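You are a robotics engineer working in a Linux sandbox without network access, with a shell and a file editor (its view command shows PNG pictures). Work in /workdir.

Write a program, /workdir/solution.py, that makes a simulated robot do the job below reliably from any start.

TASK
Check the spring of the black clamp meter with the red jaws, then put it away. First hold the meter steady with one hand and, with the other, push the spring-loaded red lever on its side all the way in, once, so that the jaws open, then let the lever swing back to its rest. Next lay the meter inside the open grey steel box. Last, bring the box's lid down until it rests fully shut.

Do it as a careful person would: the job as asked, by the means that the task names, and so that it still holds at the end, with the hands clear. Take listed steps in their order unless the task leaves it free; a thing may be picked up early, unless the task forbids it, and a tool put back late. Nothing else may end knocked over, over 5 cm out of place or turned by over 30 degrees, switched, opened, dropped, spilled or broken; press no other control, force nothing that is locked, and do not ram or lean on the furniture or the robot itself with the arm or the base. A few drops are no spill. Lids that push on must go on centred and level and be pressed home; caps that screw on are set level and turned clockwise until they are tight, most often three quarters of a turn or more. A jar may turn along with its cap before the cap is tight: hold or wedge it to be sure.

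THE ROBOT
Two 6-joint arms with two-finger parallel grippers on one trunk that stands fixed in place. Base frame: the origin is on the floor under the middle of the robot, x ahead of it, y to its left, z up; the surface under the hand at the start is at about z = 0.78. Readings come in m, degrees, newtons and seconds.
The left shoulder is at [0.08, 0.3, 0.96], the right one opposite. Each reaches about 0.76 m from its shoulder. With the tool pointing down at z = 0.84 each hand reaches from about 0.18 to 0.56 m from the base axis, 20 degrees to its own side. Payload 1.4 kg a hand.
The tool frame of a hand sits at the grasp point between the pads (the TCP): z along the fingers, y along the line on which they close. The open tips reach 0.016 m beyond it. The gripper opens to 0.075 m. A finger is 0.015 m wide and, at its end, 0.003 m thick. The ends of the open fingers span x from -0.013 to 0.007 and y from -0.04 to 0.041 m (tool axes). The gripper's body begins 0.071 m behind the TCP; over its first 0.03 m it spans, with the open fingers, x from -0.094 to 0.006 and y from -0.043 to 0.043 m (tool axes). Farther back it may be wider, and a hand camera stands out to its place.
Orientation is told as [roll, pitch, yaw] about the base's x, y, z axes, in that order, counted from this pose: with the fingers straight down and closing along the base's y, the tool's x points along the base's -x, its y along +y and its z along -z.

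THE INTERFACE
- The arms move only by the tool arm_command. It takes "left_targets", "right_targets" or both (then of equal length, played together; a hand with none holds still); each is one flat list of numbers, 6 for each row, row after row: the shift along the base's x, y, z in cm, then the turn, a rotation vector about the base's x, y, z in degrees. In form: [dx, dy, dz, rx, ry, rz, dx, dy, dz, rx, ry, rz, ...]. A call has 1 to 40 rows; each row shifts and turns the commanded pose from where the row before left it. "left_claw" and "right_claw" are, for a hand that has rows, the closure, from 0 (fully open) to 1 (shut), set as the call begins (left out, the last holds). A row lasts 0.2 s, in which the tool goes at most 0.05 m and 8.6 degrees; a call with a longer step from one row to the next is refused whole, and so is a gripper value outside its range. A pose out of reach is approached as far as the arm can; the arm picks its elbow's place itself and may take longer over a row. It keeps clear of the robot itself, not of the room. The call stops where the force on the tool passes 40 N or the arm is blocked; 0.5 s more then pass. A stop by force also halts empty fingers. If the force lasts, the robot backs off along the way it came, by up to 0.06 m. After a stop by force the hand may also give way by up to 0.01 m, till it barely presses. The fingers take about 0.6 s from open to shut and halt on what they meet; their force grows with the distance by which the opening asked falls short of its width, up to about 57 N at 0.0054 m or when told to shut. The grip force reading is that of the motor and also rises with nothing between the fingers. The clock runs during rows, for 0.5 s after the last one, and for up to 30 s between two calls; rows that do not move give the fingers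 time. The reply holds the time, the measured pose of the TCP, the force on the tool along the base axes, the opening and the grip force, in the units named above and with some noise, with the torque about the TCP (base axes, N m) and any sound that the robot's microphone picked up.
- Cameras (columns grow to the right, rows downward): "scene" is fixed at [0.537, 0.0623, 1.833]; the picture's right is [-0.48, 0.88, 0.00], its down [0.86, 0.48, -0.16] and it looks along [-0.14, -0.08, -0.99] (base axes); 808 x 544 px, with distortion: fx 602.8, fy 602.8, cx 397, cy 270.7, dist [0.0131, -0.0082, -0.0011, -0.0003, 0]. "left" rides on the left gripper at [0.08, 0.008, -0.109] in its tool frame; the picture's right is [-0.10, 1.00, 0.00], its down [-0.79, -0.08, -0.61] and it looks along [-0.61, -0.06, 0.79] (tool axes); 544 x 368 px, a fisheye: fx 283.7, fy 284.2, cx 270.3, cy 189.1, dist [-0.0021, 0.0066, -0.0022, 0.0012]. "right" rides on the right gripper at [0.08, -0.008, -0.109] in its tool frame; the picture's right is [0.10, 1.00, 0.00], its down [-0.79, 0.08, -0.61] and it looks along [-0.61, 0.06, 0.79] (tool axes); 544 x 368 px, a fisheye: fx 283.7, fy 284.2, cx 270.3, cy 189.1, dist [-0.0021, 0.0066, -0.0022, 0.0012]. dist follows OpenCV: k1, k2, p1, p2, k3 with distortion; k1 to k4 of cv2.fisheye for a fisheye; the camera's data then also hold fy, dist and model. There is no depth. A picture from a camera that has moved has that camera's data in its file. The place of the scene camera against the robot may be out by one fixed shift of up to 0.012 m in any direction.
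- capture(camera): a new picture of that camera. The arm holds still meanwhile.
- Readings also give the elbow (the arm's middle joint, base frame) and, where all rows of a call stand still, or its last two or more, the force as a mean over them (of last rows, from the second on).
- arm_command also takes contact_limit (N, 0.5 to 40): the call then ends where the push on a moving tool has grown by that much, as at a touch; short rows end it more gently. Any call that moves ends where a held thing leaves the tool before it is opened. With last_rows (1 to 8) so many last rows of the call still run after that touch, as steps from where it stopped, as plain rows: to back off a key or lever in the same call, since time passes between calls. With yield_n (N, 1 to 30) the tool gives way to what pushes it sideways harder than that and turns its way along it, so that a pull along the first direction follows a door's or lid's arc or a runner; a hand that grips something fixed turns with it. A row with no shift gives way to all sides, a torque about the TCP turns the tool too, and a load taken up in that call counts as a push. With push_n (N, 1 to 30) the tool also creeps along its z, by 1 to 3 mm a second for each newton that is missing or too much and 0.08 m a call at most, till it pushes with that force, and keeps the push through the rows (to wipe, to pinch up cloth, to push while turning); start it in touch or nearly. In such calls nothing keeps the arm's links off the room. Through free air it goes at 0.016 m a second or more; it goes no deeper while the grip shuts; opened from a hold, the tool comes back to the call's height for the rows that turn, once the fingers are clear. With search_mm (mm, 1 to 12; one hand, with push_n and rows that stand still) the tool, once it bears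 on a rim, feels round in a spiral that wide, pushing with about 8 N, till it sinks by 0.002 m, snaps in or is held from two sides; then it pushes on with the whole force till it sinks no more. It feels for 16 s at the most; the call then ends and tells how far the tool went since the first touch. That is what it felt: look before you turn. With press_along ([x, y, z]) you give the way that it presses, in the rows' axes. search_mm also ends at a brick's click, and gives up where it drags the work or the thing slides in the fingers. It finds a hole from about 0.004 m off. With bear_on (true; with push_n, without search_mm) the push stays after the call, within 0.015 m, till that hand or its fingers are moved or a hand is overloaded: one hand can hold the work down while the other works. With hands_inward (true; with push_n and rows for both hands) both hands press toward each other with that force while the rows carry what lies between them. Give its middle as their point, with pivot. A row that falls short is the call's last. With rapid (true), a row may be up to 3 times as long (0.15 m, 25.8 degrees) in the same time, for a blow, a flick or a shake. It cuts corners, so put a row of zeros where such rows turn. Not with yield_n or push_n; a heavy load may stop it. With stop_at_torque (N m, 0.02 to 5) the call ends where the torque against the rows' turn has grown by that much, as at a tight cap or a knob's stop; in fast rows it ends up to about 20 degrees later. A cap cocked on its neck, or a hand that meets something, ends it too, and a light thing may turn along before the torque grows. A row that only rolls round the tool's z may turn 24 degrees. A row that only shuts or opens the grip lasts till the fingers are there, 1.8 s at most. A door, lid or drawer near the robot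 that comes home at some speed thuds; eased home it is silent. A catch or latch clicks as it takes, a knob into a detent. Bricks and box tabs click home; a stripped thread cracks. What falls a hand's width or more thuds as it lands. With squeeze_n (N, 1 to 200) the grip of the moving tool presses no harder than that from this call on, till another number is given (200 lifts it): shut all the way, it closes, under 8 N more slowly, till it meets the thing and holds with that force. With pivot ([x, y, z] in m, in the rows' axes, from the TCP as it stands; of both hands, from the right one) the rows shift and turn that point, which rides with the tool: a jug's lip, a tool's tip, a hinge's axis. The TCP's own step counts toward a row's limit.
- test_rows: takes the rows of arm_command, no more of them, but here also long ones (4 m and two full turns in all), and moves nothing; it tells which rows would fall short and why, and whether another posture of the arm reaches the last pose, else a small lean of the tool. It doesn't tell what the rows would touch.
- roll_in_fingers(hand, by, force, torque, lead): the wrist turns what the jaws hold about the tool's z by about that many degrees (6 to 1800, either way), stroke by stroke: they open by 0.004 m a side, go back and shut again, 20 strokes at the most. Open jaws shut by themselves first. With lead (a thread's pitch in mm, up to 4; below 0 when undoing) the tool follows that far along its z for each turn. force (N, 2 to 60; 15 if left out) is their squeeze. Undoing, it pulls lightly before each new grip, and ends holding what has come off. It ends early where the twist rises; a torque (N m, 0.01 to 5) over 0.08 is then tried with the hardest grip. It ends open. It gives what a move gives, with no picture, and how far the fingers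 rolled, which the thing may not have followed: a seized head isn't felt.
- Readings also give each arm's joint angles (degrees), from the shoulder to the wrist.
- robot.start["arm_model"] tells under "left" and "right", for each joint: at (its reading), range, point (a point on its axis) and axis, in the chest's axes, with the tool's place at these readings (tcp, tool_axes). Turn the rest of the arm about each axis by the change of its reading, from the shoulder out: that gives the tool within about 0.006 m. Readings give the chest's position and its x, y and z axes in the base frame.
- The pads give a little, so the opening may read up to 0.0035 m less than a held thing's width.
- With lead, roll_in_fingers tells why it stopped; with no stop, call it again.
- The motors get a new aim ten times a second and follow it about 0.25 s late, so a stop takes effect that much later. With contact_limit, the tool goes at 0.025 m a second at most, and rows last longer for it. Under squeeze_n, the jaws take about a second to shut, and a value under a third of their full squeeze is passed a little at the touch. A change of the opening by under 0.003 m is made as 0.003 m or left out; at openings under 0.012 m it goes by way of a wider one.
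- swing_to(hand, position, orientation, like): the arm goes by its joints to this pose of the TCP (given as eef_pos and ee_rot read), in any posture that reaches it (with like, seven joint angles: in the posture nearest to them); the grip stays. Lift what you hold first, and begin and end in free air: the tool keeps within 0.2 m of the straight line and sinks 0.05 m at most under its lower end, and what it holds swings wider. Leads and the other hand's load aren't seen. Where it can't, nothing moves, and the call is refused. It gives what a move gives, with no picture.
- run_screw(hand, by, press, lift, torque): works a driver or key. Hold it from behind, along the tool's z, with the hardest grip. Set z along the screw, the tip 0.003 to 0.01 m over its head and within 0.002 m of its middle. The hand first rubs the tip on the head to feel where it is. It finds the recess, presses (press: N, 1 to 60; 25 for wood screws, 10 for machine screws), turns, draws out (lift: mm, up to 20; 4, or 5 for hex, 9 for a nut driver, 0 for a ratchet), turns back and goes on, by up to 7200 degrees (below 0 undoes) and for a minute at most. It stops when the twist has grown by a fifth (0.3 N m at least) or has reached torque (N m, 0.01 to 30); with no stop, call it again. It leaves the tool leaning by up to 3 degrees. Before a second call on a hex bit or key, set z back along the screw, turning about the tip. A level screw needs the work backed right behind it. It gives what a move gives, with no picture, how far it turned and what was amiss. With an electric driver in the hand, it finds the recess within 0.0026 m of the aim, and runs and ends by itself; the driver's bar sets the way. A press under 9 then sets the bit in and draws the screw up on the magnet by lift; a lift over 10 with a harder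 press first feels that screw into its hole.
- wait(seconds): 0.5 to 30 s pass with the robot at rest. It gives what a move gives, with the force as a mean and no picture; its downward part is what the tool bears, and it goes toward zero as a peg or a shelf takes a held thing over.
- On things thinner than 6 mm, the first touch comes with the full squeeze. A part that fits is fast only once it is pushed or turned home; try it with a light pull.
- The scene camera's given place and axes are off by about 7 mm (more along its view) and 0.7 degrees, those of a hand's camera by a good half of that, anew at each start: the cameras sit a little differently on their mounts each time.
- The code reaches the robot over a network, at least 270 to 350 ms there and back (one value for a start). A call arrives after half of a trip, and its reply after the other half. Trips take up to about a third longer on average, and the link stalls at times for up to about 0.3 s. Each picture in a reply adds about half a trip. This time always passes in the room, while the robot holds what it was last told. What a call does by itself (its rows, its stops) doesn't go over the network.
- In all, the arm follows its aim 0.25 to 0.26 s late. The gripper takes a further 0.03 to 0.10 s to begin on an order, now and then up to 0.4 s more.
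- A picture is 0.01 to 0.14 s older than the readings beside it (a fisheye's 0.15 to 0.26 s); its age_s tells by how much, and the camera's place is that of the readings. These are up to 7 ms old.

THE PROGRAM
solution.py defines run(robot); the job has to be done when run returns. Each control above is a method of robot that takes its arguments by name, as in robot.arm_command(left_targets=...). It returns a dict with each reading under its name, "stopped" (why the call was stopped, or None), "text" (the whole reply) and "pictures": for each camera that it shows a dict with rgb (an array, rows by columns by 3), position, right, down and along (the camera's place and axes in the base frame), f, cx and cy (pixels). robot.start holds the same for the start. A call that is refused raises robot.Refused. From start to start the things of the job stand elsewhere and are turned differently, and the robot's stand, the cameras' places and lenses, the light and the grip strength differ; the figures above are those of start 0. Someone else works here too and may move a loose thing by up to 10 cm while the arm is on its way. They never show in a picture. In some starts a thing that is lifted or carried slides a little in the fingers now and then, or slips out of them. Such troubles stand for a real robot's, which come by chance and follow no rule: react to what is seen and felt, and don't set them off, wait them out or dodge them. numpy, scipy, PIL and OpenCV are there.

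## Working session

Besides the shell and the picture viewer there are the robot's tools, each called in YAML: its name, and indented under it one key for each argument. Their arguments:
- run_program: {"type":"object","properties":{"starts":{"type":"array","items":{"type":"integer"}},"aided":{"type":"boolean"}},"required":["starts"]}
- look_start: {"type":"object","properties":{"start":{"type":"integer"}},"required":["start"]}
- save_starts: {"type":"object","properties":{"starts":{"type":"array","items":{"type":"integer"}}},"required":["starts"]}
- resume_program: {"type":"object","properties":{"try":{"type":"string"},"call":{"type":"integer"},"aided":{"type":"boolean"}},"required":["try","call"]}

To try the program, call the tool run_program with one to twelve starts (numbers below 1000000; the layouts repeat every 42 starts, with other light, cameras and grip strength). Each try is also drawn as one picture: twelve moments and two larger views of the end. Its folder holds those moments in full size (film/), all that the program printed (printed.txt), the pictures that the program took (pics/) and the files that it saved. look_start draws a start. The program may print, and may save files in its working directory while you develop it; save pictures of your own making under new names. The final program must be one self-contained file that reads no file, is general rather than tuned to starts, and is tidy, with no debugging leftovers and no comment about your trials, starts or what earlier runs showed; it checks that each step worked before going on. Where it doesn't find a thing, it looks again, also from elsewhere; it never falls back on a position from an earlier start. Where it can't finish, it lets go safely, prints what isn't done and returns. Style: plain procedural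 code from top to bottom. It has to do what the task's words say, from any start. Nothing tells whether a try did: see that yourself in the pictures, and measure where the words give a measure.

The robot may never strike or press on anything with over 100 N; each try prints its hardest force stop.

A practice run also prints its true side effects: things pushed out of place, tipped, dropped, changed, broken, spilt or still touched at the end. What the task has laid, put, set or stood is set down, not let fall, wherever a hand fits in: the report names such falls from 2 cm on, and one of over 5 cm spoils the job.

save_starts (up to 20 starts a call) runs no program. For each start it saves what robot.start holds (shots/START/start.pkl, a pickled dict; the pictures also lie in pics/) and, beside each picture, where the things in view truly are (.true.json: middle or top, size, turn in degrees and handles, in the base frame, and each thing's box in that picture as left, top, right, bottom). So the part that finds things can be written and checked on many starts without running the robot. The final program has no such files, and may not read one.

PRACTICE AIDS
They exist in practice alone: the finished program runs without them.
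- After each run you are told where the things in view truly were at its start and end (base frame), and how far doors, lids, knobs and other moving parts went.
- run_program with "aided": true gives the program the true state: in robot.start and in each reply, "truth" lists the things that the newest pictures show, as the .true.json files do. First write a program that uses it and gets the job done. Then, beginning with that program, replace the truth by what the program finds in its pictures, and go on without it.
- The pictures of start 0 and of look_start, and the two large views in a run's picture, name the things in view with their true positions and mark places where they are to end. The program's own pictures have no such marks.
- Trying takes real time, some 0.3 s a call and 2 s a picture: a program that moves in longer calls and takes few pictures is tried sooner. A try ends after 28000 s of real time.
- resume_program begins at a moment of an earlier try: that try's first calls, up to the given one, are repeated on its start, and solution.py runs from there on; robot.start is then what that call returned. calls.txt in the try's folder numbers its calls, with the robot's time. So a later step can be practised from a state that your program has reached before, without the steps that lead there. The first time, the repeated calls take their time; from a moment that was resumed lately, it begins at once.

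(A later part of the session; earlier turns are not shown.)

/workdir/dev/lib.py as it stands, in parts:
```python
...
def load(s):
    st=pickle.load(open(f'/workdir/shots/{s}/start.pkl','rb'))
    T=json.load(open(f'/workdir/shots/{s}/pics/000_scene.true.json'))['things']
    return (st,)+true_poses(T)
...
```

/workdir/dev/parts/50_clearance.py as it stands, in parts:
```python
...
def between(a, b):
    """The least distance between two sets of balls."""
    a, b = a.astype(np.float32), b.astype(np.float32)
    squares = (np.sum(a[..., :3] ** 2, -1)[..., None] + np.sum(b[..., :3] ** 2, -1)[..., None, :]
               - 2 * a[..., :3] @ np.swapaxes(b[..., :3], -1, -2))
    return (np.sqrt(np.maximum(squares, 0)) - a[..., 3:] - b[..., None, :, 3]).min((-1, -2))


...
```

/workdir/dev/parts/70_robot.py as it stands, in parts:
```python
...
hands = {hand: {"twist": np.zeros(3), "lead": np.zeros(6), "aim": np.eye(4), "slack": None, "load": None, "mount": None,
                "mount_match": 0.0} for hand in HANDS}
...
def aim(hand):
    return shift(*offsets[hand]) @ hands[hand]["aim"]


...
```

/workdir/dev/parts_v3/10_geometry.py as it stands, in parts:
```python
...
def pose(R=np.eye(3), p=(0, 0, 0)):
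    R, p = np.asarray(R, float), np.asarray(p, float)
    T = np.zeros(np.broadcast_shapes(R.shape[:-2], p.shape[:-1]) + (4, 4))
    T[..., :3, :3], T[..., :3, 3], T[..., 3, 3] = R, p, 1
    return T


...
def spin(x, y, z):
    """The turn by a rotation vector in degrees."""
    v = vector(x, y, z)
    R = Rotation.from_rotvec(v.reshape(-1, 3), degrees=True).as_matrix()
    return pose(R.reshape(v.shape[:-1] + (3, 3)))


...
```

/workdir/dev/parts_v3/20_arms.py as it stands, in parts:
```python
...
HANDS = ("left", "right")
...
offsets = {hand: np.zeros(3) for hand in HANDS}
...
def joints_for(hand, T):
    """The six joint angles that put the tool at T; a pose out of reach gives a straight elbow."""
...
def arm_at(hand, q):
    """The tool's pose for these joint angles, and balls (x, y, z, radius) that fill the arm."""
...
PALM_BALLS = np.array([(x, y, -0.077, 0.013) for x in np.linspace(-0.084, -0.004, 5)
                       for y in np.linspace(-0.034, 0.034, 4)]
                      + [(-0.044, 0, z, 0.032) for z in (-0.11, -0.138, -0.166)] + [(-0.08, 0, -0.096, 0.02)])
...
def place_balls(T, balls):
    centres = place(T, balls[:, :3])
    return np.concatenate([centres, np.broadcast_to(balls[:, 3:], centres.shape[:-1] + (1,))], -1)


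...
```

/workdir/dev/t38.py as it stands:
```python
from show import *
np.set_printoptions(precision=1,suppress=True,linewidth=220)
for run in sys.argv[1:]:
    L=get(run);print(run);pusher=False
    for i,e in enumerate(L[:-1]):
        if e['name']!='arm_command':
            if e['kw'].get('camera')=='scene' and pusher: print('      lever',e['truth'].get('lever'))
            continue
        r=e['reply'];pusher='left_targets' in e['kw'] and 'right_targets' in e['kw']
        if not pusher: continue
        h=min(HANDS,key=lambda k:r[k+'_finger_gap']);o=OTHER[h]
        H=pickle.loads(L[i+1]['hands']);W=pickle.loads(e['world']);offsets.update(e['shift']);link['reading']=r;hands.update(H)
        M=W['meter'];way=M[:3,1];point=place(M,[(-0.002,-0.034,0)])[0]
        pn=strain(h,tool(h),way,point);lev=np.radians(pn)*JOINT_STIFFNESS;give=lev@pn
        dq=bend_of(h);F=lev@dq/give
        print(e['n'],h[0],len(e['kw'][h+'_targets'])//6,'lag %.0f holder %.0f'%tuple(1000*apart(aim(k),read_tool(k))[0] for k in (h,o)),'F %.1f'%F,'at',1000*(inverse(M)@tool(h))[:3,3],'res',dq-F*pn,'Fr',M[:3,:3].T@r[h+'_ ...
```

```bash
cd /workdir/dev; for s in 28 17 31 38; do echo "#### $s"; grep -n "angle\|==\|!!\|blocked\|reach" ../runs/036_start$s/trace.txt | cut -c1-160 | head -24; done; python t38.py 036_start28 036_start17 036_start31 036_start24 036_start3
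```

```text
#### 28
14:== carry right g19 roll0 to (504 -150 795 y-45) from (531 -114 795 y-11)
52:== check left g15 p59 from (503 -147 795 y-44)
55:  !! spot the meter is not where it was
57:  !! next_move the meter is not where it was
66:== carry right g19 roll0 to (504 -150 795 y-45) from (493 -221 795 y-34)
104:== check left g16 p55 from (505 -150 795 y-45)
160:  angle 18.3 true 19.1 pusher at [  2.2 -40.2   5.7]
168:  angle 18.1 true 19.2 pusher at [  2.2 -39.8   5.7]
176:  angle 16.2 true 17.1 pusher at [  3.1 -40.4   5.6]
184:  angle 18.2 true 19.2 pusher at [  2.7 -39.4   5.6]
194:  angle -0.1 true -0.0 pusher at [ 14.1 -71.1   7.6]
210:== carry right g19 roll0 to (484 -150 795 y-60) from (507 -151 795 y-45)
249:== carry left g15 roll0 to (631 134 802 y-71) BOX from (486 -150 795 y-60)
302:== lid ('left', 10, 12)
316:  lidangle 1.5 true -0.0
#### 17
14:== carry right g0 roll0 to (508 -225 795 y90) from (539 -221 795 y-170)
54:== carry right g17 roll0 to (528 -100 795 y-60) from (506 -224 795 y92)
94:== check left g15 p90 from (522 -90 795 y-60)
97:  !! spot the meter is not where it was
99:  !! next_move the meter is not where it was
107:== carry right g17 roll0 to (528 -100 795 y-60) from (547 -161 795 y-62)
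146:== check left g16 p71 from (527 -98 795 y-60)
203:  angle 20.7 true 20.6 pusher at [  4.1 -39.5   5.5]
211:  angle 20.7 true 20.9 pusher at [  4.4 -38.6   5.6]
221:  angle -0.2 true -0.0 pusher at [ 15.5 -66.3   9.2]
237:== carry left g15 roll6 to (568 153 799 y29) BOX from (531 -98 795 y-59)
285:== lid ('right', 7, 12)
300:  lidangle -0.7 true -0.0
#### 31
13:== carry right g6 roll0 to (540 -125 795 y-60) from (522 -177 795 y-51)
53:== check left g15 p90 from (537 -124 795 y-60)
104:63 t115 r 10  [ 497.9 -137.7  794.4] F [-16.8  -4.2   0.3] gap 0.0 left hand out of reach, approached as far as the arm can: row 1 (row 1: the arm would mee
111:  angle nan true 18.4 pusher at [  5.  -41.8   7.6]
112:67 t118 r 11 stopped in row 1 (left hand): the arm was blocked (arm near the other arm); the commanded pose is now the measured one [ 495.8 -139.2  794.2] F
120:  angle 0.3 true -0.0 pusher at [ 14.4 -65.    7.5]
135:== carry left g15 roll6 to (570 166 799 y56) BOX from (543 -120 795 y-59)
193:== lid ('right', 10, 12)
209:  lidangle 6.7 true 4.3
213:  lidangle 4.4 true 2.7
214:  !! next_move the lid is not shut
#### 38
13:== carry right g3 roll0 to (468 -300 795 y75) from (464 -272 795 y-84)
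53:== carry right g15 roll0 to (428 225 795 y60) from (472 -295 795 y75)
96:  !! next_move the meter met something on its way down
104:== carry right g6 roll0 to (468 -300 795 y75) from (474 -292 795 y74)
144:== carry right g6 roll0 to (468 -300 795 y75) from (468 -300 795 y75)
181:== carry right g6 roll0 to (468 -300 795 y75) from (470 -301 795 y75)
219:== carry right g6 roll0 to (468 -300 795 y75) from (468 -299 795 y75)
257:== carry right g6 roll0 to (468 -300 795 y75) from (469 -300 795 y75)
295:== carry right g6 roll0 to (468 -300 795 y75) from (470 -299 795 y75)
333:== carry right g6 roll0 to (468 -300 795 y75) from (469 -299 795 y75)
371:== carry right g6 roll0 to (468 -300 795 y75) from (468 -300 795 y75)
409:== carry right g6 roll0 to (468 -300 795 y75) from (468 -299 795 y75)
447:== carry right g6 roll0 to (468 -300 795 y75) from (469 -301 795 y75)
485:== carry right g6 roll0 to (468 -300 795 y75) from (468 -301 795 y75)
523:== carry right g6 roll0 to (468 -300 795 y75) from (469 -301 795 y75)
561:== carry right g6 roll0 to (468 -300 795 y75) from (469 -298 795 y75)
599:== carry right g6 roll0 to (468 -300 795 y75) from (467 -298 795 y75)
637:== carry right g6 roll0 to (468 -300 795 y75) from (469 -300 795 y75)
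675:== carry right g6 roll0 to (468 -300 795 y75) from (468 -301 795 y75)
713:== carry right g6 roll0 to (468 -300 795 y75) from (469 -297 795 y75)
750:== carry right g6 roll0 to (468 -300 795 y75) from (469 -300 795 y75)
036_start28
75 r 1 lag 3 holder 68 F 0.5 at [  8.7 -67.4   3. ] res [ 0.2  0.3  0.  -0.3  0.3  0.2] Fr [-3.8 -5.3  0.6]  
76 r 1 lag 2 holder 68 F 0.7 at [ 12.6 -63.1   5. ] res [ 0.1  0.2 -0.1 -0.   0.1  0.1] Fr [-4.2 -3.1  0.4]  
77 r 1 lag 3 holder 68 F 0.5 at [ 12.6 -57.7   8. ] res [ 0.2  0.6 -0.4  0.5 -0.2  0.4] Fr [-4.4 -4.8  0.4]  
78 r 1 lag 5 holder 68 F 0.5 at [  8.9 -52.6   7.7] res [ 0.2  0.9 -0.3  0.3 -0.4  0.2] Fr [0.8 0.2 1.1]  
79 r 1 lag 8 holder 68 F 1.6 at [  7.5 -51.6   4.9] res [ 0.6  0.7  0.1  0.2 -0.1  0.2] Fr [-4.1 -8.   1.5]  
80 r 1 lag 11 holder 68 F 2.7 at [  7.5 -50.9   5.4] res [ 0.6  0.3  0.6 -0.3 -0.2  0. ] Fr [ 0.  -4.5  0.6]  
81 r 1 lag 14 holder 69 F 3.5 at [  6.5 -48.8   4.5] res [ 0.5 -0.1  0.9 -0.5 -0.4  0. ] Fr [ 0.4 -3.3  1.4]  
82 r 1 lag 18 holder 69 F 4.5 at [  5.7 -47.6   4.5] res [ 0.6 -0.2  0.8 -0.  -0.5  0.4] Fr [ 1.9 -3.2  0.6]  
83 r 1 lag 22 holder 71 F 5.4 at [  4.5 -45.9   4.5] res [ 0.4 -0.3  0.7  0.3 -0.6  0.2] Fr [ 4.3 -1.9  0.7]  
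84 r 1 lag 27 holder 72 F 6.3 at [  3.5 -44.3   4.8] res [ 0.4 -0.2  0.2  0.8 -0.7 -0.2] Fr [ 0.3 -5.1 -0.4]  
85 r 1 lag 31 holder 74 F 7.3 at [  2.9 -43.2   4.8] res [ 0.3 -0.  -0.2  1.4 -0.8 -0.4] Fr [ -6.2 -10.6   0.2]  
86 r 1 lag 36 holder 77 F 8.2 at [  2.5 -41.8   5.4] res [ 0.1 -0.  -0.3  1.5 -1.1 -0.5] Fr [ 0.7 -5.2 -2.3]  
87 r 9 lag 35 holder 77 F 7.8 at [  2.2 -40.2   5.7] res [-0.2 -0.8  1.1 -0.2 -1.7 -0.4] Fr [ 6.4  0.9 -2.8]  thud
      lever 19.1
91 r 9 lag 36 holder 77 F 8.1 at [  2.2 -39.8   5.7] res [-0.4 -0.5  0.6  0.4 -2.  -0.4] Fr [ 6.7  0.1 -2.7]  
      lever 19.2
95 r 13 lag 38 holder 77 F 8.4 at [  3.1 -40.4   5.6] res [-0.3 -0.7  0.8  0.2 -1.9 -0.2] Fr [ 5.8  0.2 -2.8]  
      lever 17.1
99 r 17 lag 36 holder 78 F 7.9 at [  2.7 -39.4   5.6] res [-0.5 -0.9  1.1 -0.1 -2.2 -0.5] Fr [ 4.7 -2.3 -2.8]  
      lever 19.2
103 r 7 lag 9 holder 69 F -2.3 at [  7.7 -62.6   2.9] res [-0.2 -0.3  0.3 -0.7  0.2 -0.2] Fr [ 2.3  3.3 -0.1]  
036_start17
101 r 1 lag 3 holder 71 F -0.2 at [ 13.5 -64.5   7.8] res [ 0.1  0.3 -0.1 -0.1  0.3  0.2] Fr [-3.8 -7.1  2.2]  
102 r 2 lag 4 holder 71 F -0.2 at [ 13.9 -59.6   6.4] res [ 0.2  0.5 -0.4  0.3  0.2  0.6] Fr [-2.5 -4.8  1.6]  
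103 r 1 lag 4 holder 71 F -0.1 at [ 10.9 -54.8   6.2] res [ 0.2  0.3  0.2 -0.5  0.   0.4] Fr [-3.7 -7.3  1.8]  
104 r 1 lag 3 holder 71 F 0.5 at [  9.  -52.4   4.4] res [ 0.3  0.2  0.2 -0.4  0.   0.3] Fr [-2.9 -8.7  2. ]  
105 r 1 lag 7 holder 71 F 1.6 at [  9.1 -52.1   4.8] res [ 0.4  0.2  0.2 -0.3 -0.   0. ] Fr [-1.1 -4.   1.1]  
106 r 1 lag 12 holder 72 F 2.8 at [  9.  -51.8   4.7] res [ 0.3 -0.1  0.6 -0.7 -0.2 -0.2] Fr [-2.  -6.8  0.9]  
107 r 1 lag 18 holder 75 F 3.8 at [  9.1 -50.8   4.3] res [ 0.2 -0.4  0.8 -0.8 -0.4 -0.4] Fr [-0.7 -6.2  0.8]  
108 r 1 lag 23 holder 77 F 4.8 at [  8.9 -50.2   4.5] res [ 0.3 -0.5  0.7 -0.4 -0.5 -0.2] Fr [-0.2 -6.6 -0.9]  
109 r 1 lag 29 holder 81 F 5.8 at [  8.3 -49.2   4.5] res [ 0.2 -0.7  0.6 -0.2 -0.9 -0.1] Fr [ -2.3 -10.   -3.9]  
110 r 1 lag 34 holder 84 F 6.9 at [  8.1 -48.7   4.8] res [ 0.1 -0.5  0.3  0.3 -1.3 -0.2] Fr [-1.5 -8.2 -2.4]  
111 r 1 lag 40 holder 89 F 8.0 at [  8.  -48.3   4.9] res [ 0.1 -0.4 -0.1  0.8 -1.7 -0.4] Fr [ -3.1 -11.3  -2.4]  
112 r 1 lag 45 holder 93 F 8.7 at [  7.3 -46.4   5. ] res [-0.1 -0.5  0.   0.9 -2.1 -0.4] Fr [ -2.8 -10.8  -3.4]  
113 r 12 lag 44 holder 92 F 8.4 at [  4.1 -39.5   5.5] res [-0.2 -0.9  0.5  0.4 -2.2 -0.2] Fr [ 4.   2.3 -2. ]  thud
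      lever 20.6
117 r 11 lag 45 holder 92 F 8.5 at [  4.4 -38.6   5.6] res [-0.3 -1.8  1.9 -1.  -2.2  0. ] Fr [ 2.8  0.5 -2.5]  
      lever 20.9
121 r 9 lag 8 holder 71 F -2.0 at [ 12.1 -62.4   3. ] res [-0.3 -1.   0.7 -0.6  0.2  0. ] Fr [ 1.2  4.1 -1. ]  
036_start31
51 r 2 lag 4 holder 72 F -0.0 at [ 15.7 -60.2   9.4] res [ 0.2  0.7 -0.4  0.2  0.4  0.3] Fr [-2.2 -4.7  0.9]  
52 r 2 lag 4 holder 72 F 0.0 at [ 12.  -55.4   7.6] res [ 0.2  0.6 -0.2 -0.   0.3  0.4] Fr [-2.6 -4.2  0.7]  
53 r 1 lag 4 holder 73 F 0.2 at [ 10.  -51.4   7.3] res [ 0.2  0.5  0.  -0.3  0.1  0.5] Fr [-0.9 -4.2  0.4]  
54 r 1 lag 7 holder 72 F 1.2 at [  9.8 -51.2   7.2] res [ 0.5  0.9 -0.3  0.2 -0.   0.4] Fr [-0.  -4.8  1.4]  
55 r 1 lag 11 holder 73 F 2.2 at [  9.9 -50.9   7.4] res [ 0.4  0.8 -0.2 -0.1 -0.4 -0. ] Fr [ 1.8 -2.3  0.9]  
56 r 1 lag 16 holder 75 F 3.1 at [  9.7 -50.7   7.3] res [ 0.4  0.7 -0.1 -0.2 -0.6 -0.2] Fr [ 1.4 -3.8  1.4]  
57 r 1 lag 21 holder 77 F 4.0 at [  9.6 -50.1   7.5] res [ 0.4  0.7 -0.1 -0.2 -0.9 -0.3] Fr [ 2.1 -3.3  0.6]  
58 r 1 lag 26 holder 79 F 5.0 at [ 10.  -49.9   7.5] res [ 0.4  0.7 -0.1 -0.1 -1.1 -0.4] Fr [-0.5 -5.8  1. ]  
59 r 1 lag 31 holder 82 F 5.9 at [  9.6 -49.2   7.3] res [ 0.4  0.6  0.  -0.3 -1.3 -0.4] Fr [ -2.7 -10.3   0.8]  
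60 r 1 lag 36 holder 85 F 6.8 at [  9.1 -48.6   7.7] res [ 0.5  0.6 -0.1 -0.1 -1.4 -0.2] Fr [ 0.1 -9.7 -0.3]  
61 r 1 lag 40 holder 88 F 7.3 at [  7.9 -46.4   8.3] res [ 0.4  0.3  0.4 -0.6 -1.4  0.2] Fr [ 1.7 -4.2 -0.8]  
62 r 1 lag 44 holder 89 F 8.1 at [  6.8 -44.9   7.6] res [ 0.4  0.4  0.3 -0.4 -1.5  0.4] Fr [-1.4 -8.9 -0.5]  
63 r 10 lag 42 holder 89 F 7.4 at [  5.  -41.8   7.6] res [ 0.1 -0.2  1.2 -1.5 -1.6  0.1] Fr [ -4.7 -16.7   0.3]  
      lever 18.4
67 r 11 lag 0 holder 0 F 0.0 at [  5.3 -44.4   7.4] res [0. 0. 0. 0. 0. 0.] Fr [ 0.3 -1.   0.9] STOP 
036_start24
48 r 1 lag 2 holder 63 F 0.3 at [  9.1 -67.1   4.8] res [-0.3  0.3 -0.2  0.3 -0.7 -0.4] Fr [ 3.7 -4.5  2.8]  
49 r 1 lag 1 holder 63 F 0.2 at [  5.3 -61.6   9.3] res [-0.3  0.1  0.  -0.  -0.5 -0.4] Fr [ 2.1 -2.3  1.2]  
50 r 1 lag 1 holder 63 F 0.2 at [  4.7 -56.9   7.4] res [-0.2  0.4 -0.5  0.8 -0.3 -0.2] Fr [ 3.8 -3.8  1.2]  
51 r 2 lag 2 holder 63 F 0.4 at [  2.1 -52.7   7.3] res [-0.1  0.2 -0.2  0.5 -0.  -0.2] Fr [ 4.7 -4.3  1.3]  
52 r 1 lag 6 holder 63 F 1.3 at [  2.4 -51.8   7. ] res [-0.1  0.5 -0.3  0.2 -0.3 -0.4] Fr [ 3.6 -3.8  0.2]  
53 r 2 lag 12 holder 64 F 2.3 at [  2.6 -51.3   7.3] res [-0.   0.2  0.4 -0.9 -0.2 -0.4] Fr [ 0.2 -1.4  1. ]  
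54 r 2 lag 16 holder 67 F 3.1 at [  1.8 -49.6   7.3] res [ 0.1 -0.   0.7 -1.3 -0.  -0.5] Fr [ 0.6 -3.1  2.4]  
55 r 1 lag 21 holder 69 F 4.1 at [  1.9 -49.3   7.3] res [ 0.1  0.2  0.4 -1.  -0.2 -0.7] Fr [ 1.3 -4.8  1.9]  
56 r 1 lag 27 holder 74 F 5.1 at [  2.  -49.1   7.4] res [ 0.2  0.3  0.2 -0.9 -0.2 -0.6] Fr [ 3.6 -7.   1.4]  
57 r 1 lag 32 holder 79 F 5.9 at [  0.9 -47.5   7.7] res [ 0.2  0.2  0.1 -0.8 -0.2 -0.5] Fr [ 0.1 -4.4 -0.5]  
58 r 1 lag 36 holder 81 F 6.6 at [  0.2 -45.7   7.6] res [ 0.3  0.3 -0.3 -0.3 -0.2 -0.3] Fr [ 2.8 -7.7  0.3]  
59 r 1 lag 38 holder 84 F 7.0 at [ -1.8 -42.5   7.9] res [ 0.2  0.2 -0.4  0.  -0.2 -0.1] Fr [ 3.4 -8.4 -1.7]  
60 r 1 lag 40 holder 84 F 7.3 at [ -3.4 -39.2   7.9] res [ 0.2  0.1 -0.2  0.  -0.1 -0.4] Fr [ 2.6 -8.3 -0.4]  
61 r 1 lag 43 holder 86 F 8.0 at [ -3.5 -37.4   8. ] res [ 0.1  0.3 -0.2  0.2  0.2 -0.4] Fr [ 1.4 -9.4 -0.4]  
62 r 8 lag 41 holder 88 F 7.6 at [ -3.8 -35.8   8.4] res [ 0.6 -0.1  1.1 -1.6  1.7 -0. ] Fr [-3.1 -2.1 -0.6]  thud
      lever 23.3
66 r 11 lag 71 holder 107 F 13.6 at [ -3.3 -33.2   8.4] res [ 0.2  0.7  0.6 -0.7  1.3 -0.5] Fr [ -1.  -11.4   1.2]  
      lever 24.0
70 r 13 lag 3 holder 63 F -0.5 at [ 10.1 -68.4   2.4] res [ 0.3 -0.7  0.6 -1.   0.3  0.6] Fr [-2.6  3.5 -0.9]  
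036_start3
51 r 2 lag 4 holder 72 F -0.0 at [ 15.7 -60.2   9.4] res [ 0.2  0.7 -0.4  0.2  0.4  0.3] Fr [-2.2 -4.7  0.9]  
52 r 2 lag 4 holder 72 F 0.0 at [ 12.  -55.4   7.6] res [ 0.2  0.6 -0.2 -0.   0.3  0.4] Fr [-2.6 -4.2  0.7]  
53 r 1 lag 4 holder 73 F 0.2 at [ 10.  -51.4   7.3] res [ 0.2  0.5  0.  -0.3  0.1  0.5] Fr [-0.9 -4.2  0.4]  
54 r 1 lag 7 holder 72 F 1.2 at [  9.8 -51.2   7.2] res [ 0.5  0.9 -0.3  0.2 -0.   0.4] Fr [-0.  -4.8  1.4]  
55 r 1 lag 11 holder 73 F 2.2 at [  9.9 -50.9   7.4] res [ 0.4  0.8 -0.2 -0.1 -0.4 -0. ] Fr [ 1.8 -2.3  0.9]  
56 r 1 lag 16 holder 75 F 3.1 at [  9.7 -50.7   7.3] res [ 0.4  0.7 -0.1 -0.2 -0.6 -0.2] Fr [ 1.4 -3.8  1.4]  
57 r 1 lag 21 holder 77 F 4.0 at [  9.6 -50.1   7.5] res [ 0.4  0.7 -0.1 -0.2 -0.9 -0.3] Fr [ 2.1 -3.3  0.6]  
58 r 1 lag 26 holder 79 F 5.0 at [ 10.  -49.9   7.5] res [ 0.4  0.7 -0.1 -0.1 -1.1 -0.4] Fr [-0.5 -5.8  1. ]  
59 r 1 lag 31 holder 82 F 5.9 at [  9.6 -49.2   7.3] res [ 0.4  0.6  0.  -0.3 -1.3 -0.4] Fr [ -2.7 -10.3   0.8]  
60 r 1 lag 36 holder 85 F 6.8 at [  9.1 -48.6   7.7] res [ 0.5  0.6 -0.1 -0.1 -1.4 -0.2] Fr [ 0.1 -9.7 -0.3]  
61 r 1 lag 40 holder 88 F 7.3 at [  7.9 -46.4   8.3] res [ 0.4  0.3  0.4 -0.6 -1.4  0.2] Fr [ 1.7 -4.2 -0.8]  
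62 r 1 lag 44 holder 89 F 8.1 at [  6.8 -44.9   7.6] res [ 0.4  0.4  0.3 -0.4 -1.5  0.4] Fr [-1.4 -8.9 -0.5]  
63 r 10 lag 42 holder 89 F 7.4 at [  5.  -41.8   7.6] res [ 0.1 -0.2  1.2 -1.5 -1.6  0.1] Fr [ -4.7 -16.7   0.3]  
      lever 18.4
67 r 11 lag 0 holder 0 F 0.0 at [  5.3 -44.4   7.4] res [0. 0. 0. 0. 0. 0.] Fr [ 0.3 -1.   0.9] STOP 
```

```bash
cd /workdir/dev; grep -n "^63 \|^67 " ../runs/036_start31/trace.txt | cut -c1-400; python - <<'E'
import pickle
L=pickle.load(open('/workdir/runs/036_start31/log.pkl','rb'))
for n in (63,67): print(L[n-1]['reply']['text'][-500:])
E
cat > t45.py <<'E'
from show import *
np.set_printoptions(precision=0,suppress=True,linewidth=220)
for run in sorted(glob.glob('/workdir/runs/03[6-9]*')+glob.glob('/workdir/runs/0[4-9]*')):
    if not os.path.exists(run+'/log.pkl'): continue
    L=pickle.load(open(run+'/log.pkl','rb'));least=np.ones(4)*999
    for i,e in enumerate(L):
        if e['name']!='arm_command' or not('left_targets' in e['kw'] and 'right_targets' in e['kw']): continue
        hands.update(pickle.loads(e['hands']));offsets.update(e['shift']);A={h:aim(h) for h in HANDS}
        m=re.search(r"out of reach.*?row (\d+)|stopped in row (\d+)",e['reply']['text']);n=int(m[1] or m[2]) if m else 99
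        for j in range(len(e['kw']['left_targets'])//6):
            for h in HANDS:
                row=np.reshape(e['kw'][h+'_targets'],(-1,6))[j];A[h]=pose((spin(*row[3:])@A[h])[:3,:3],A[h][:3,3]+row[:3]/100)
            Q={h:joints_for(h,A[h]) for h in HANDS}
            arm={h:arm_at(h,Q[h])[1] for h in HANDS};palm={h:place_balls(A[h],PALM_BALLS) for h in HANDS}
            g=1000*np.array([between(arm['left'],arm['right']),between(arm['left'],palm['right']),between(palm['left'],arm['right']),between(palm['left'],palm['right'])])
            if j+1==n: print('  TRIGGER',e['n'],n,g,Q,re.findall(r'\(row.*?\)|blocked.*?;',e['reply']['text'])[:1]);break
            least=np.minimum(least,g)
    print(run[-11:],least)
E
python t45.py; sed -n 193,222p ../runs/036_start31/trace.txt | cut -c1-200;  sed -n 53,97p ../runs/036_start38/trace.txt | cut -c1-160
```

```text
104:63 t115 r 10  [ 497.9 -137.7  794.4] F [-16.8  -4.2   0.3] gap 0.0 left hand out of reach, approached as far as the arm can: row 1 (row 1: the arm would meet the other arm; short by 0.004 m and 1.0 degrees)
112:67 t118 r 11 stopped in row 1 (left hand): the arm was blocked (arm near the other arm); the commanded pose is now the measured one [ 495.8 -139.2  794.2] F [-0.7 -0.8  0.9] gap 0.0 stops so far: 1 stopped in row 1 (left hand): the arm was blocked (arm near the other arm); the commanded pose is now the measured one
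377, 0.7944]
right_ee_rot: [17.3, 18.9, -67.5]
right_force: [-16.8, -4.2, 0.3]
right_torque: [0.07, -0.09, 0.02]
right_finger_gap: 0.0
right_grasp_force: 35.9
right_joint angles: [7.7, 45.2, 0.0, 93.2, 28.5, 67.9, 80.7]
right_elbow: [0.266, -0.272, 1.1462]
left joints allow a turn about the tool's z of: [0.0, -140.0]
right joints allow a turn about the tool's z of: [0.0, -40.0]
chest position: [-0.0002, 0.0001, 0.9598]
chest axes: [[1.0, 0.0, 0.0003], [0.0, 1.0, -0.0001], [-0.0003, 0.0001, 1.0]]
r_gap: 0.0
right_grasp_force: 35.9
right_joint angles: [7.5, 45.2, 0.0, 93.1, 29.3, 68.1, 80.4]
right_elbow: [0.265, -0.2729, 1.1462]
left joints allow a turn about the tool's z of: [90.0, -140.0]
right joints allow a turn about the tool's z of: [30.0, -140.0]
chest position: [0.0001, 0.0001, 0.9598]
chest axes: [[1.0, 0.0, 0.0], [0.0, 1.0, 0.0], [0.0, 0.0, 1.0]]
stops so far: 1
stopped in row 1 (left hand): the arm was blocked (arm near the other arm); the commanded pose is now the measured one
036_start17 [115.  31. 150.  64.]
  TRIGGER 66 4 [29.  5. 96. 26.] {'left': array([ 39.,  75.,  48.,  76.,  78., 103.]), 'right': array([ 30.,  23., 121.,   0.,  96., -87.])} ['(row 4: the arm would meet the other arm; short by 0.008 m and 1.0 degrees)']
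036_start24 [26. 14. 75. 25.]
036_start28 [ 94.  42. 144.  54.]
/036_start3 [ 5. 77. 62. 38.]
  TRIGGER 63 1 [ 81.  25. 134.  45.] {'left': array([ 41.,  71.,  49.,  47.,  75., -23.]), 'right': array([ 8., 45., 91., 21., 65., 83.])} ['(row 1: the arm would meet the other arm; short by 0.004 m and 1.0 degrees)']
  TRIGGER 67 1 [ 81.  23. 136.  45.] {'left': array([ 41.,  71.,  49.,  47.,  75., -23.]), 'right': array([ 8., 44., 91., 20., 65., 83.])} ['blocked (arm near the other arm);']
036_start31 [ 84.  27. 131.  48.]
036_start38 [999. 999. 999. 999.]
== lid ('right', 10, 12)
119 t229 r 34  [611.4 -47.9 946.1] F [ 0.4 -0.2 -0.8] gap 75.0 stops so far: 1
120 cap right lever -0.0 lid 105.0 M (564 174 799 y55) 0 B (564 174 780 y-114) 0
  adopt right offset [  1.9 -10.    9.8] twist [-6.3 -0.5  0.3] mount 0.86
  fit 120 box 0.90/93 a105.0 mv83 n1
121 t231 r 3  [617.8 -32.8 939.4] F [ 0.8  0.2 -2.2] gap 75.0 stops so far: 1
122 t233 r 2  [616.9 -33.4 946.8] F [10.2  1.  -2.8] gap 75.0 stops so far: 1
123 cap right lever -0.0 lid 105.0 M (564 174 799 y55) 0 B (564 174 780 y-114) 0
  adopt right offset [  7.  -10.2   9.7] twist [-10.7  -0.3  -0.5] mount 0.86
  fit 123 box 0.88/95 a105.0 mv83 n1
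124 t235 r 3  [612.5 -34.4 945.3] F [ 7.   1.6 -2.5] gap 75.0 stops so far: 1
125 t238 r 13  [638.5  21.7 952.7] F [-5.4 -2.7  0.9] gap 75.0 stops so far: 1
126 t243 r 19  [486.6  87.9 864.8] F [-2.5 -3.7  4.5] gap 75.0 stops so far: 1
127 t247 r 15  [469.3  45.8 864.5] F [ 5.6  6.8 -6.1] gap 75.0 stops so far: 1
128 cap right lever -0.0 lid 4.3 M (546 152 799 y61) 0 B (544 152 780 y-109) 0
  fit 128 box 0.83/145 a6.7 mv86 n3
  lidangle 6.7 true 4.3
129 t250 r 9  [454.9  22.5 863.5] F [ 1.8  2.5 -4.7] gap 75.0 stops so far: 1
130 cap right lever -0.0 lid 2.7 M (537 142 799 y62) 0 B (536 142 780 y-107) 0
  fit 130 box 0.75/140 a4.4 mv77 n3
  lidangle 4.4 true 2.7
  !! next_move the lid is not shut
131 t254 r 9  [442.7  -7.7 970.7] F [ 2.4  2.1 -2.9] gap 75.0 heard: click stops so far: 1
132 t263 r 40  [ 239.6 -552.4  942.1] F [-2.   2.2 -1.5] gap 75.0 stops so far: 1
133 cap scene lever -0.0 lid -0.0 M (537 142 799 y62) 0 B (536 142 780 y-107) 0
  fit 133 box 0.67/158 a0.0 mv53 n8
  survey missing [] edge 0.460 (573 163 799 y55) (542 132 780 y-107)
== carry right g15 roll0 to (428 225 795 y60) from (472 -295 795 y75)
29 t72 r 28  [ 464.6 -355.1  863.9] F [-7.1  2.8  0. ] gap 74.9 
30 cap right lever -0.0 lid 105.0 M (471 -306 795 y74) 0 B (530 -2 780 y-179) 0
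  adopt right offset [-1.3 13.6 -1.3] twist [-3.4  0.4  0.3] mount 0.94
  fit 30 meter 0.96/212 a-0.0 mv52 n1
31 t75 r 5  [ 459.  -354.5  838. ] F [-0.9  0.7  2.5] gap 74.9 
32 cap right lever -0.0 lid 105.0 M (471 -306 795 y74) 0 B (530 -2 780 y-179) 0
  adopt right offset [-1.  15.1 -1.4] twist [-3.5  0.2  0.2] mount 0.94
  fit 32 meter 0.91/187 a-0.0 mv32 n1
33 t78 r 8  [ 460.9 -356.3  804. ] F [0.4 0.4 1.8] gap 74.9 
34 cap right lever -0.0 lid 105.0 M (471 -306 795 y74) 0 B (530 -2 780 y-179) 0
  adopt right offset [-0.9 16.1 -1.8] twist [-3.8  0.3  0.2] mount 0.94
  fit 34 meter 0.82/122 a-0.0 mv18 n1
35 t80 r 1  [ 460.7 -355.5  802.7] F [ 0.7 -0.2  2.4] gap 59.7 
36 cap right lever -0.0 lid 105.0 M (471 -306 795 y74) 0 B (530 -2 780 y-179) 0
  fit 36 meter 0.79/99 a-0.0 mv10 n1
  load [-47.3  -0.4   5.7] tilt 0.1
37 t82 r 4  [ 454.9 -355.9  814.7] F [ 0.2  0.  -5.9] gap 59.7 
38 t84 r 3  [ 459.1 -356.9  824.3] F [ 3.8 -1.2 -6.4] gap 59.7 
39 cap right lever -0.0 lid 105.0 M (469 -307 815 y74) 1 B (530 -2 780 y-179) 0
  fit 39 meter 0.80/101 a-0.0 mv10 n1
  load [-47.4  -0.4   5.8] tilt 0.3
40 t93 r 40  [317.1  31.4 975.2] F [ 4.7  5.5 -1.2] gap 59.7 
41 t98 r 20  [401.1 171.5 832.7] F [-6.4 -8.1 -1.6] gap 59.7 
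42 t99 r 3  [407.7 172.1 831.7] F [-0.2  1.5  0.1] gap 59.7 
43 t101 r 3  [409.1 174.9 829. ] F [-5.4 -8.8  0. ] gap 59.7 
44 t102 r 3  [409.6 173.4 829.7] F [1.1 3.1 1.1] gap 59.7 
45 cap right lever -0.0 lid 105.0 M (436 201 802 y59) 12 B (530 -2 780 y-179) 0
  fit 45 meter 0.83/62 a-0.0 mv1 n1
  load [-46.9  -0.1   8.4] tilt 8.4
46 t104 r 4  [406.  168.6 821. ] F [3.9 6.7 1. ] gap 59.7 
47 t106 r 8  [410.  174.7 816. ] F [-1.2 -0.9  6. ] gap 59.7 
48 t108 r 3  [408.6 172.4 818.8] F [-0.1  1.7 -0.4] gap 59.7 
49 t116 r 37  [ 430.5 -350.9  814.3] F [-6.3  4.3  0.8] gap 59.7 
50 t118 r 5  [ 457.4 -359.5  820.2] F [ 4.9 -1.2 -4.7] gap 59.7 
51 t120 r 3  [ 459.9 -355.2  826.7] F [ 0.2 -1.3 -5.2] gap 59.7 
52 cap right lever -0.0 lid 105.0 M (471 -306 811 y74) 3 B (530 -2 780 y-179) 0
  fit 52 meter 0.71/48 a0.0 mv0 n1
  load [-47.5  -0.    9.5] tilt 2.2
53 t122 r 3  [ 460.7 -357.3  820.4] F [-0.3  0.2 -1.2] gap 59.7 
54 t124 r 8  [ 461.3 -354.9  807.1] F [-0.2 -0.7  3. ] gap 59.7 
55 t125 r 1  [ 462.8 -353.7  805.7] F [-2.5  0.6  0.8] gap 74.9 
56 t127 r 8  [ 465.6 -353.   864.5] F [ 0.7  0.3 -2.4] gap 74.9 
  !! next_move the meter met something on its way down
57 t134 r 27  [ 238.7 -553.3  950.1] F [ 3.8 -2.7  1.6] gap 74.9 
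```

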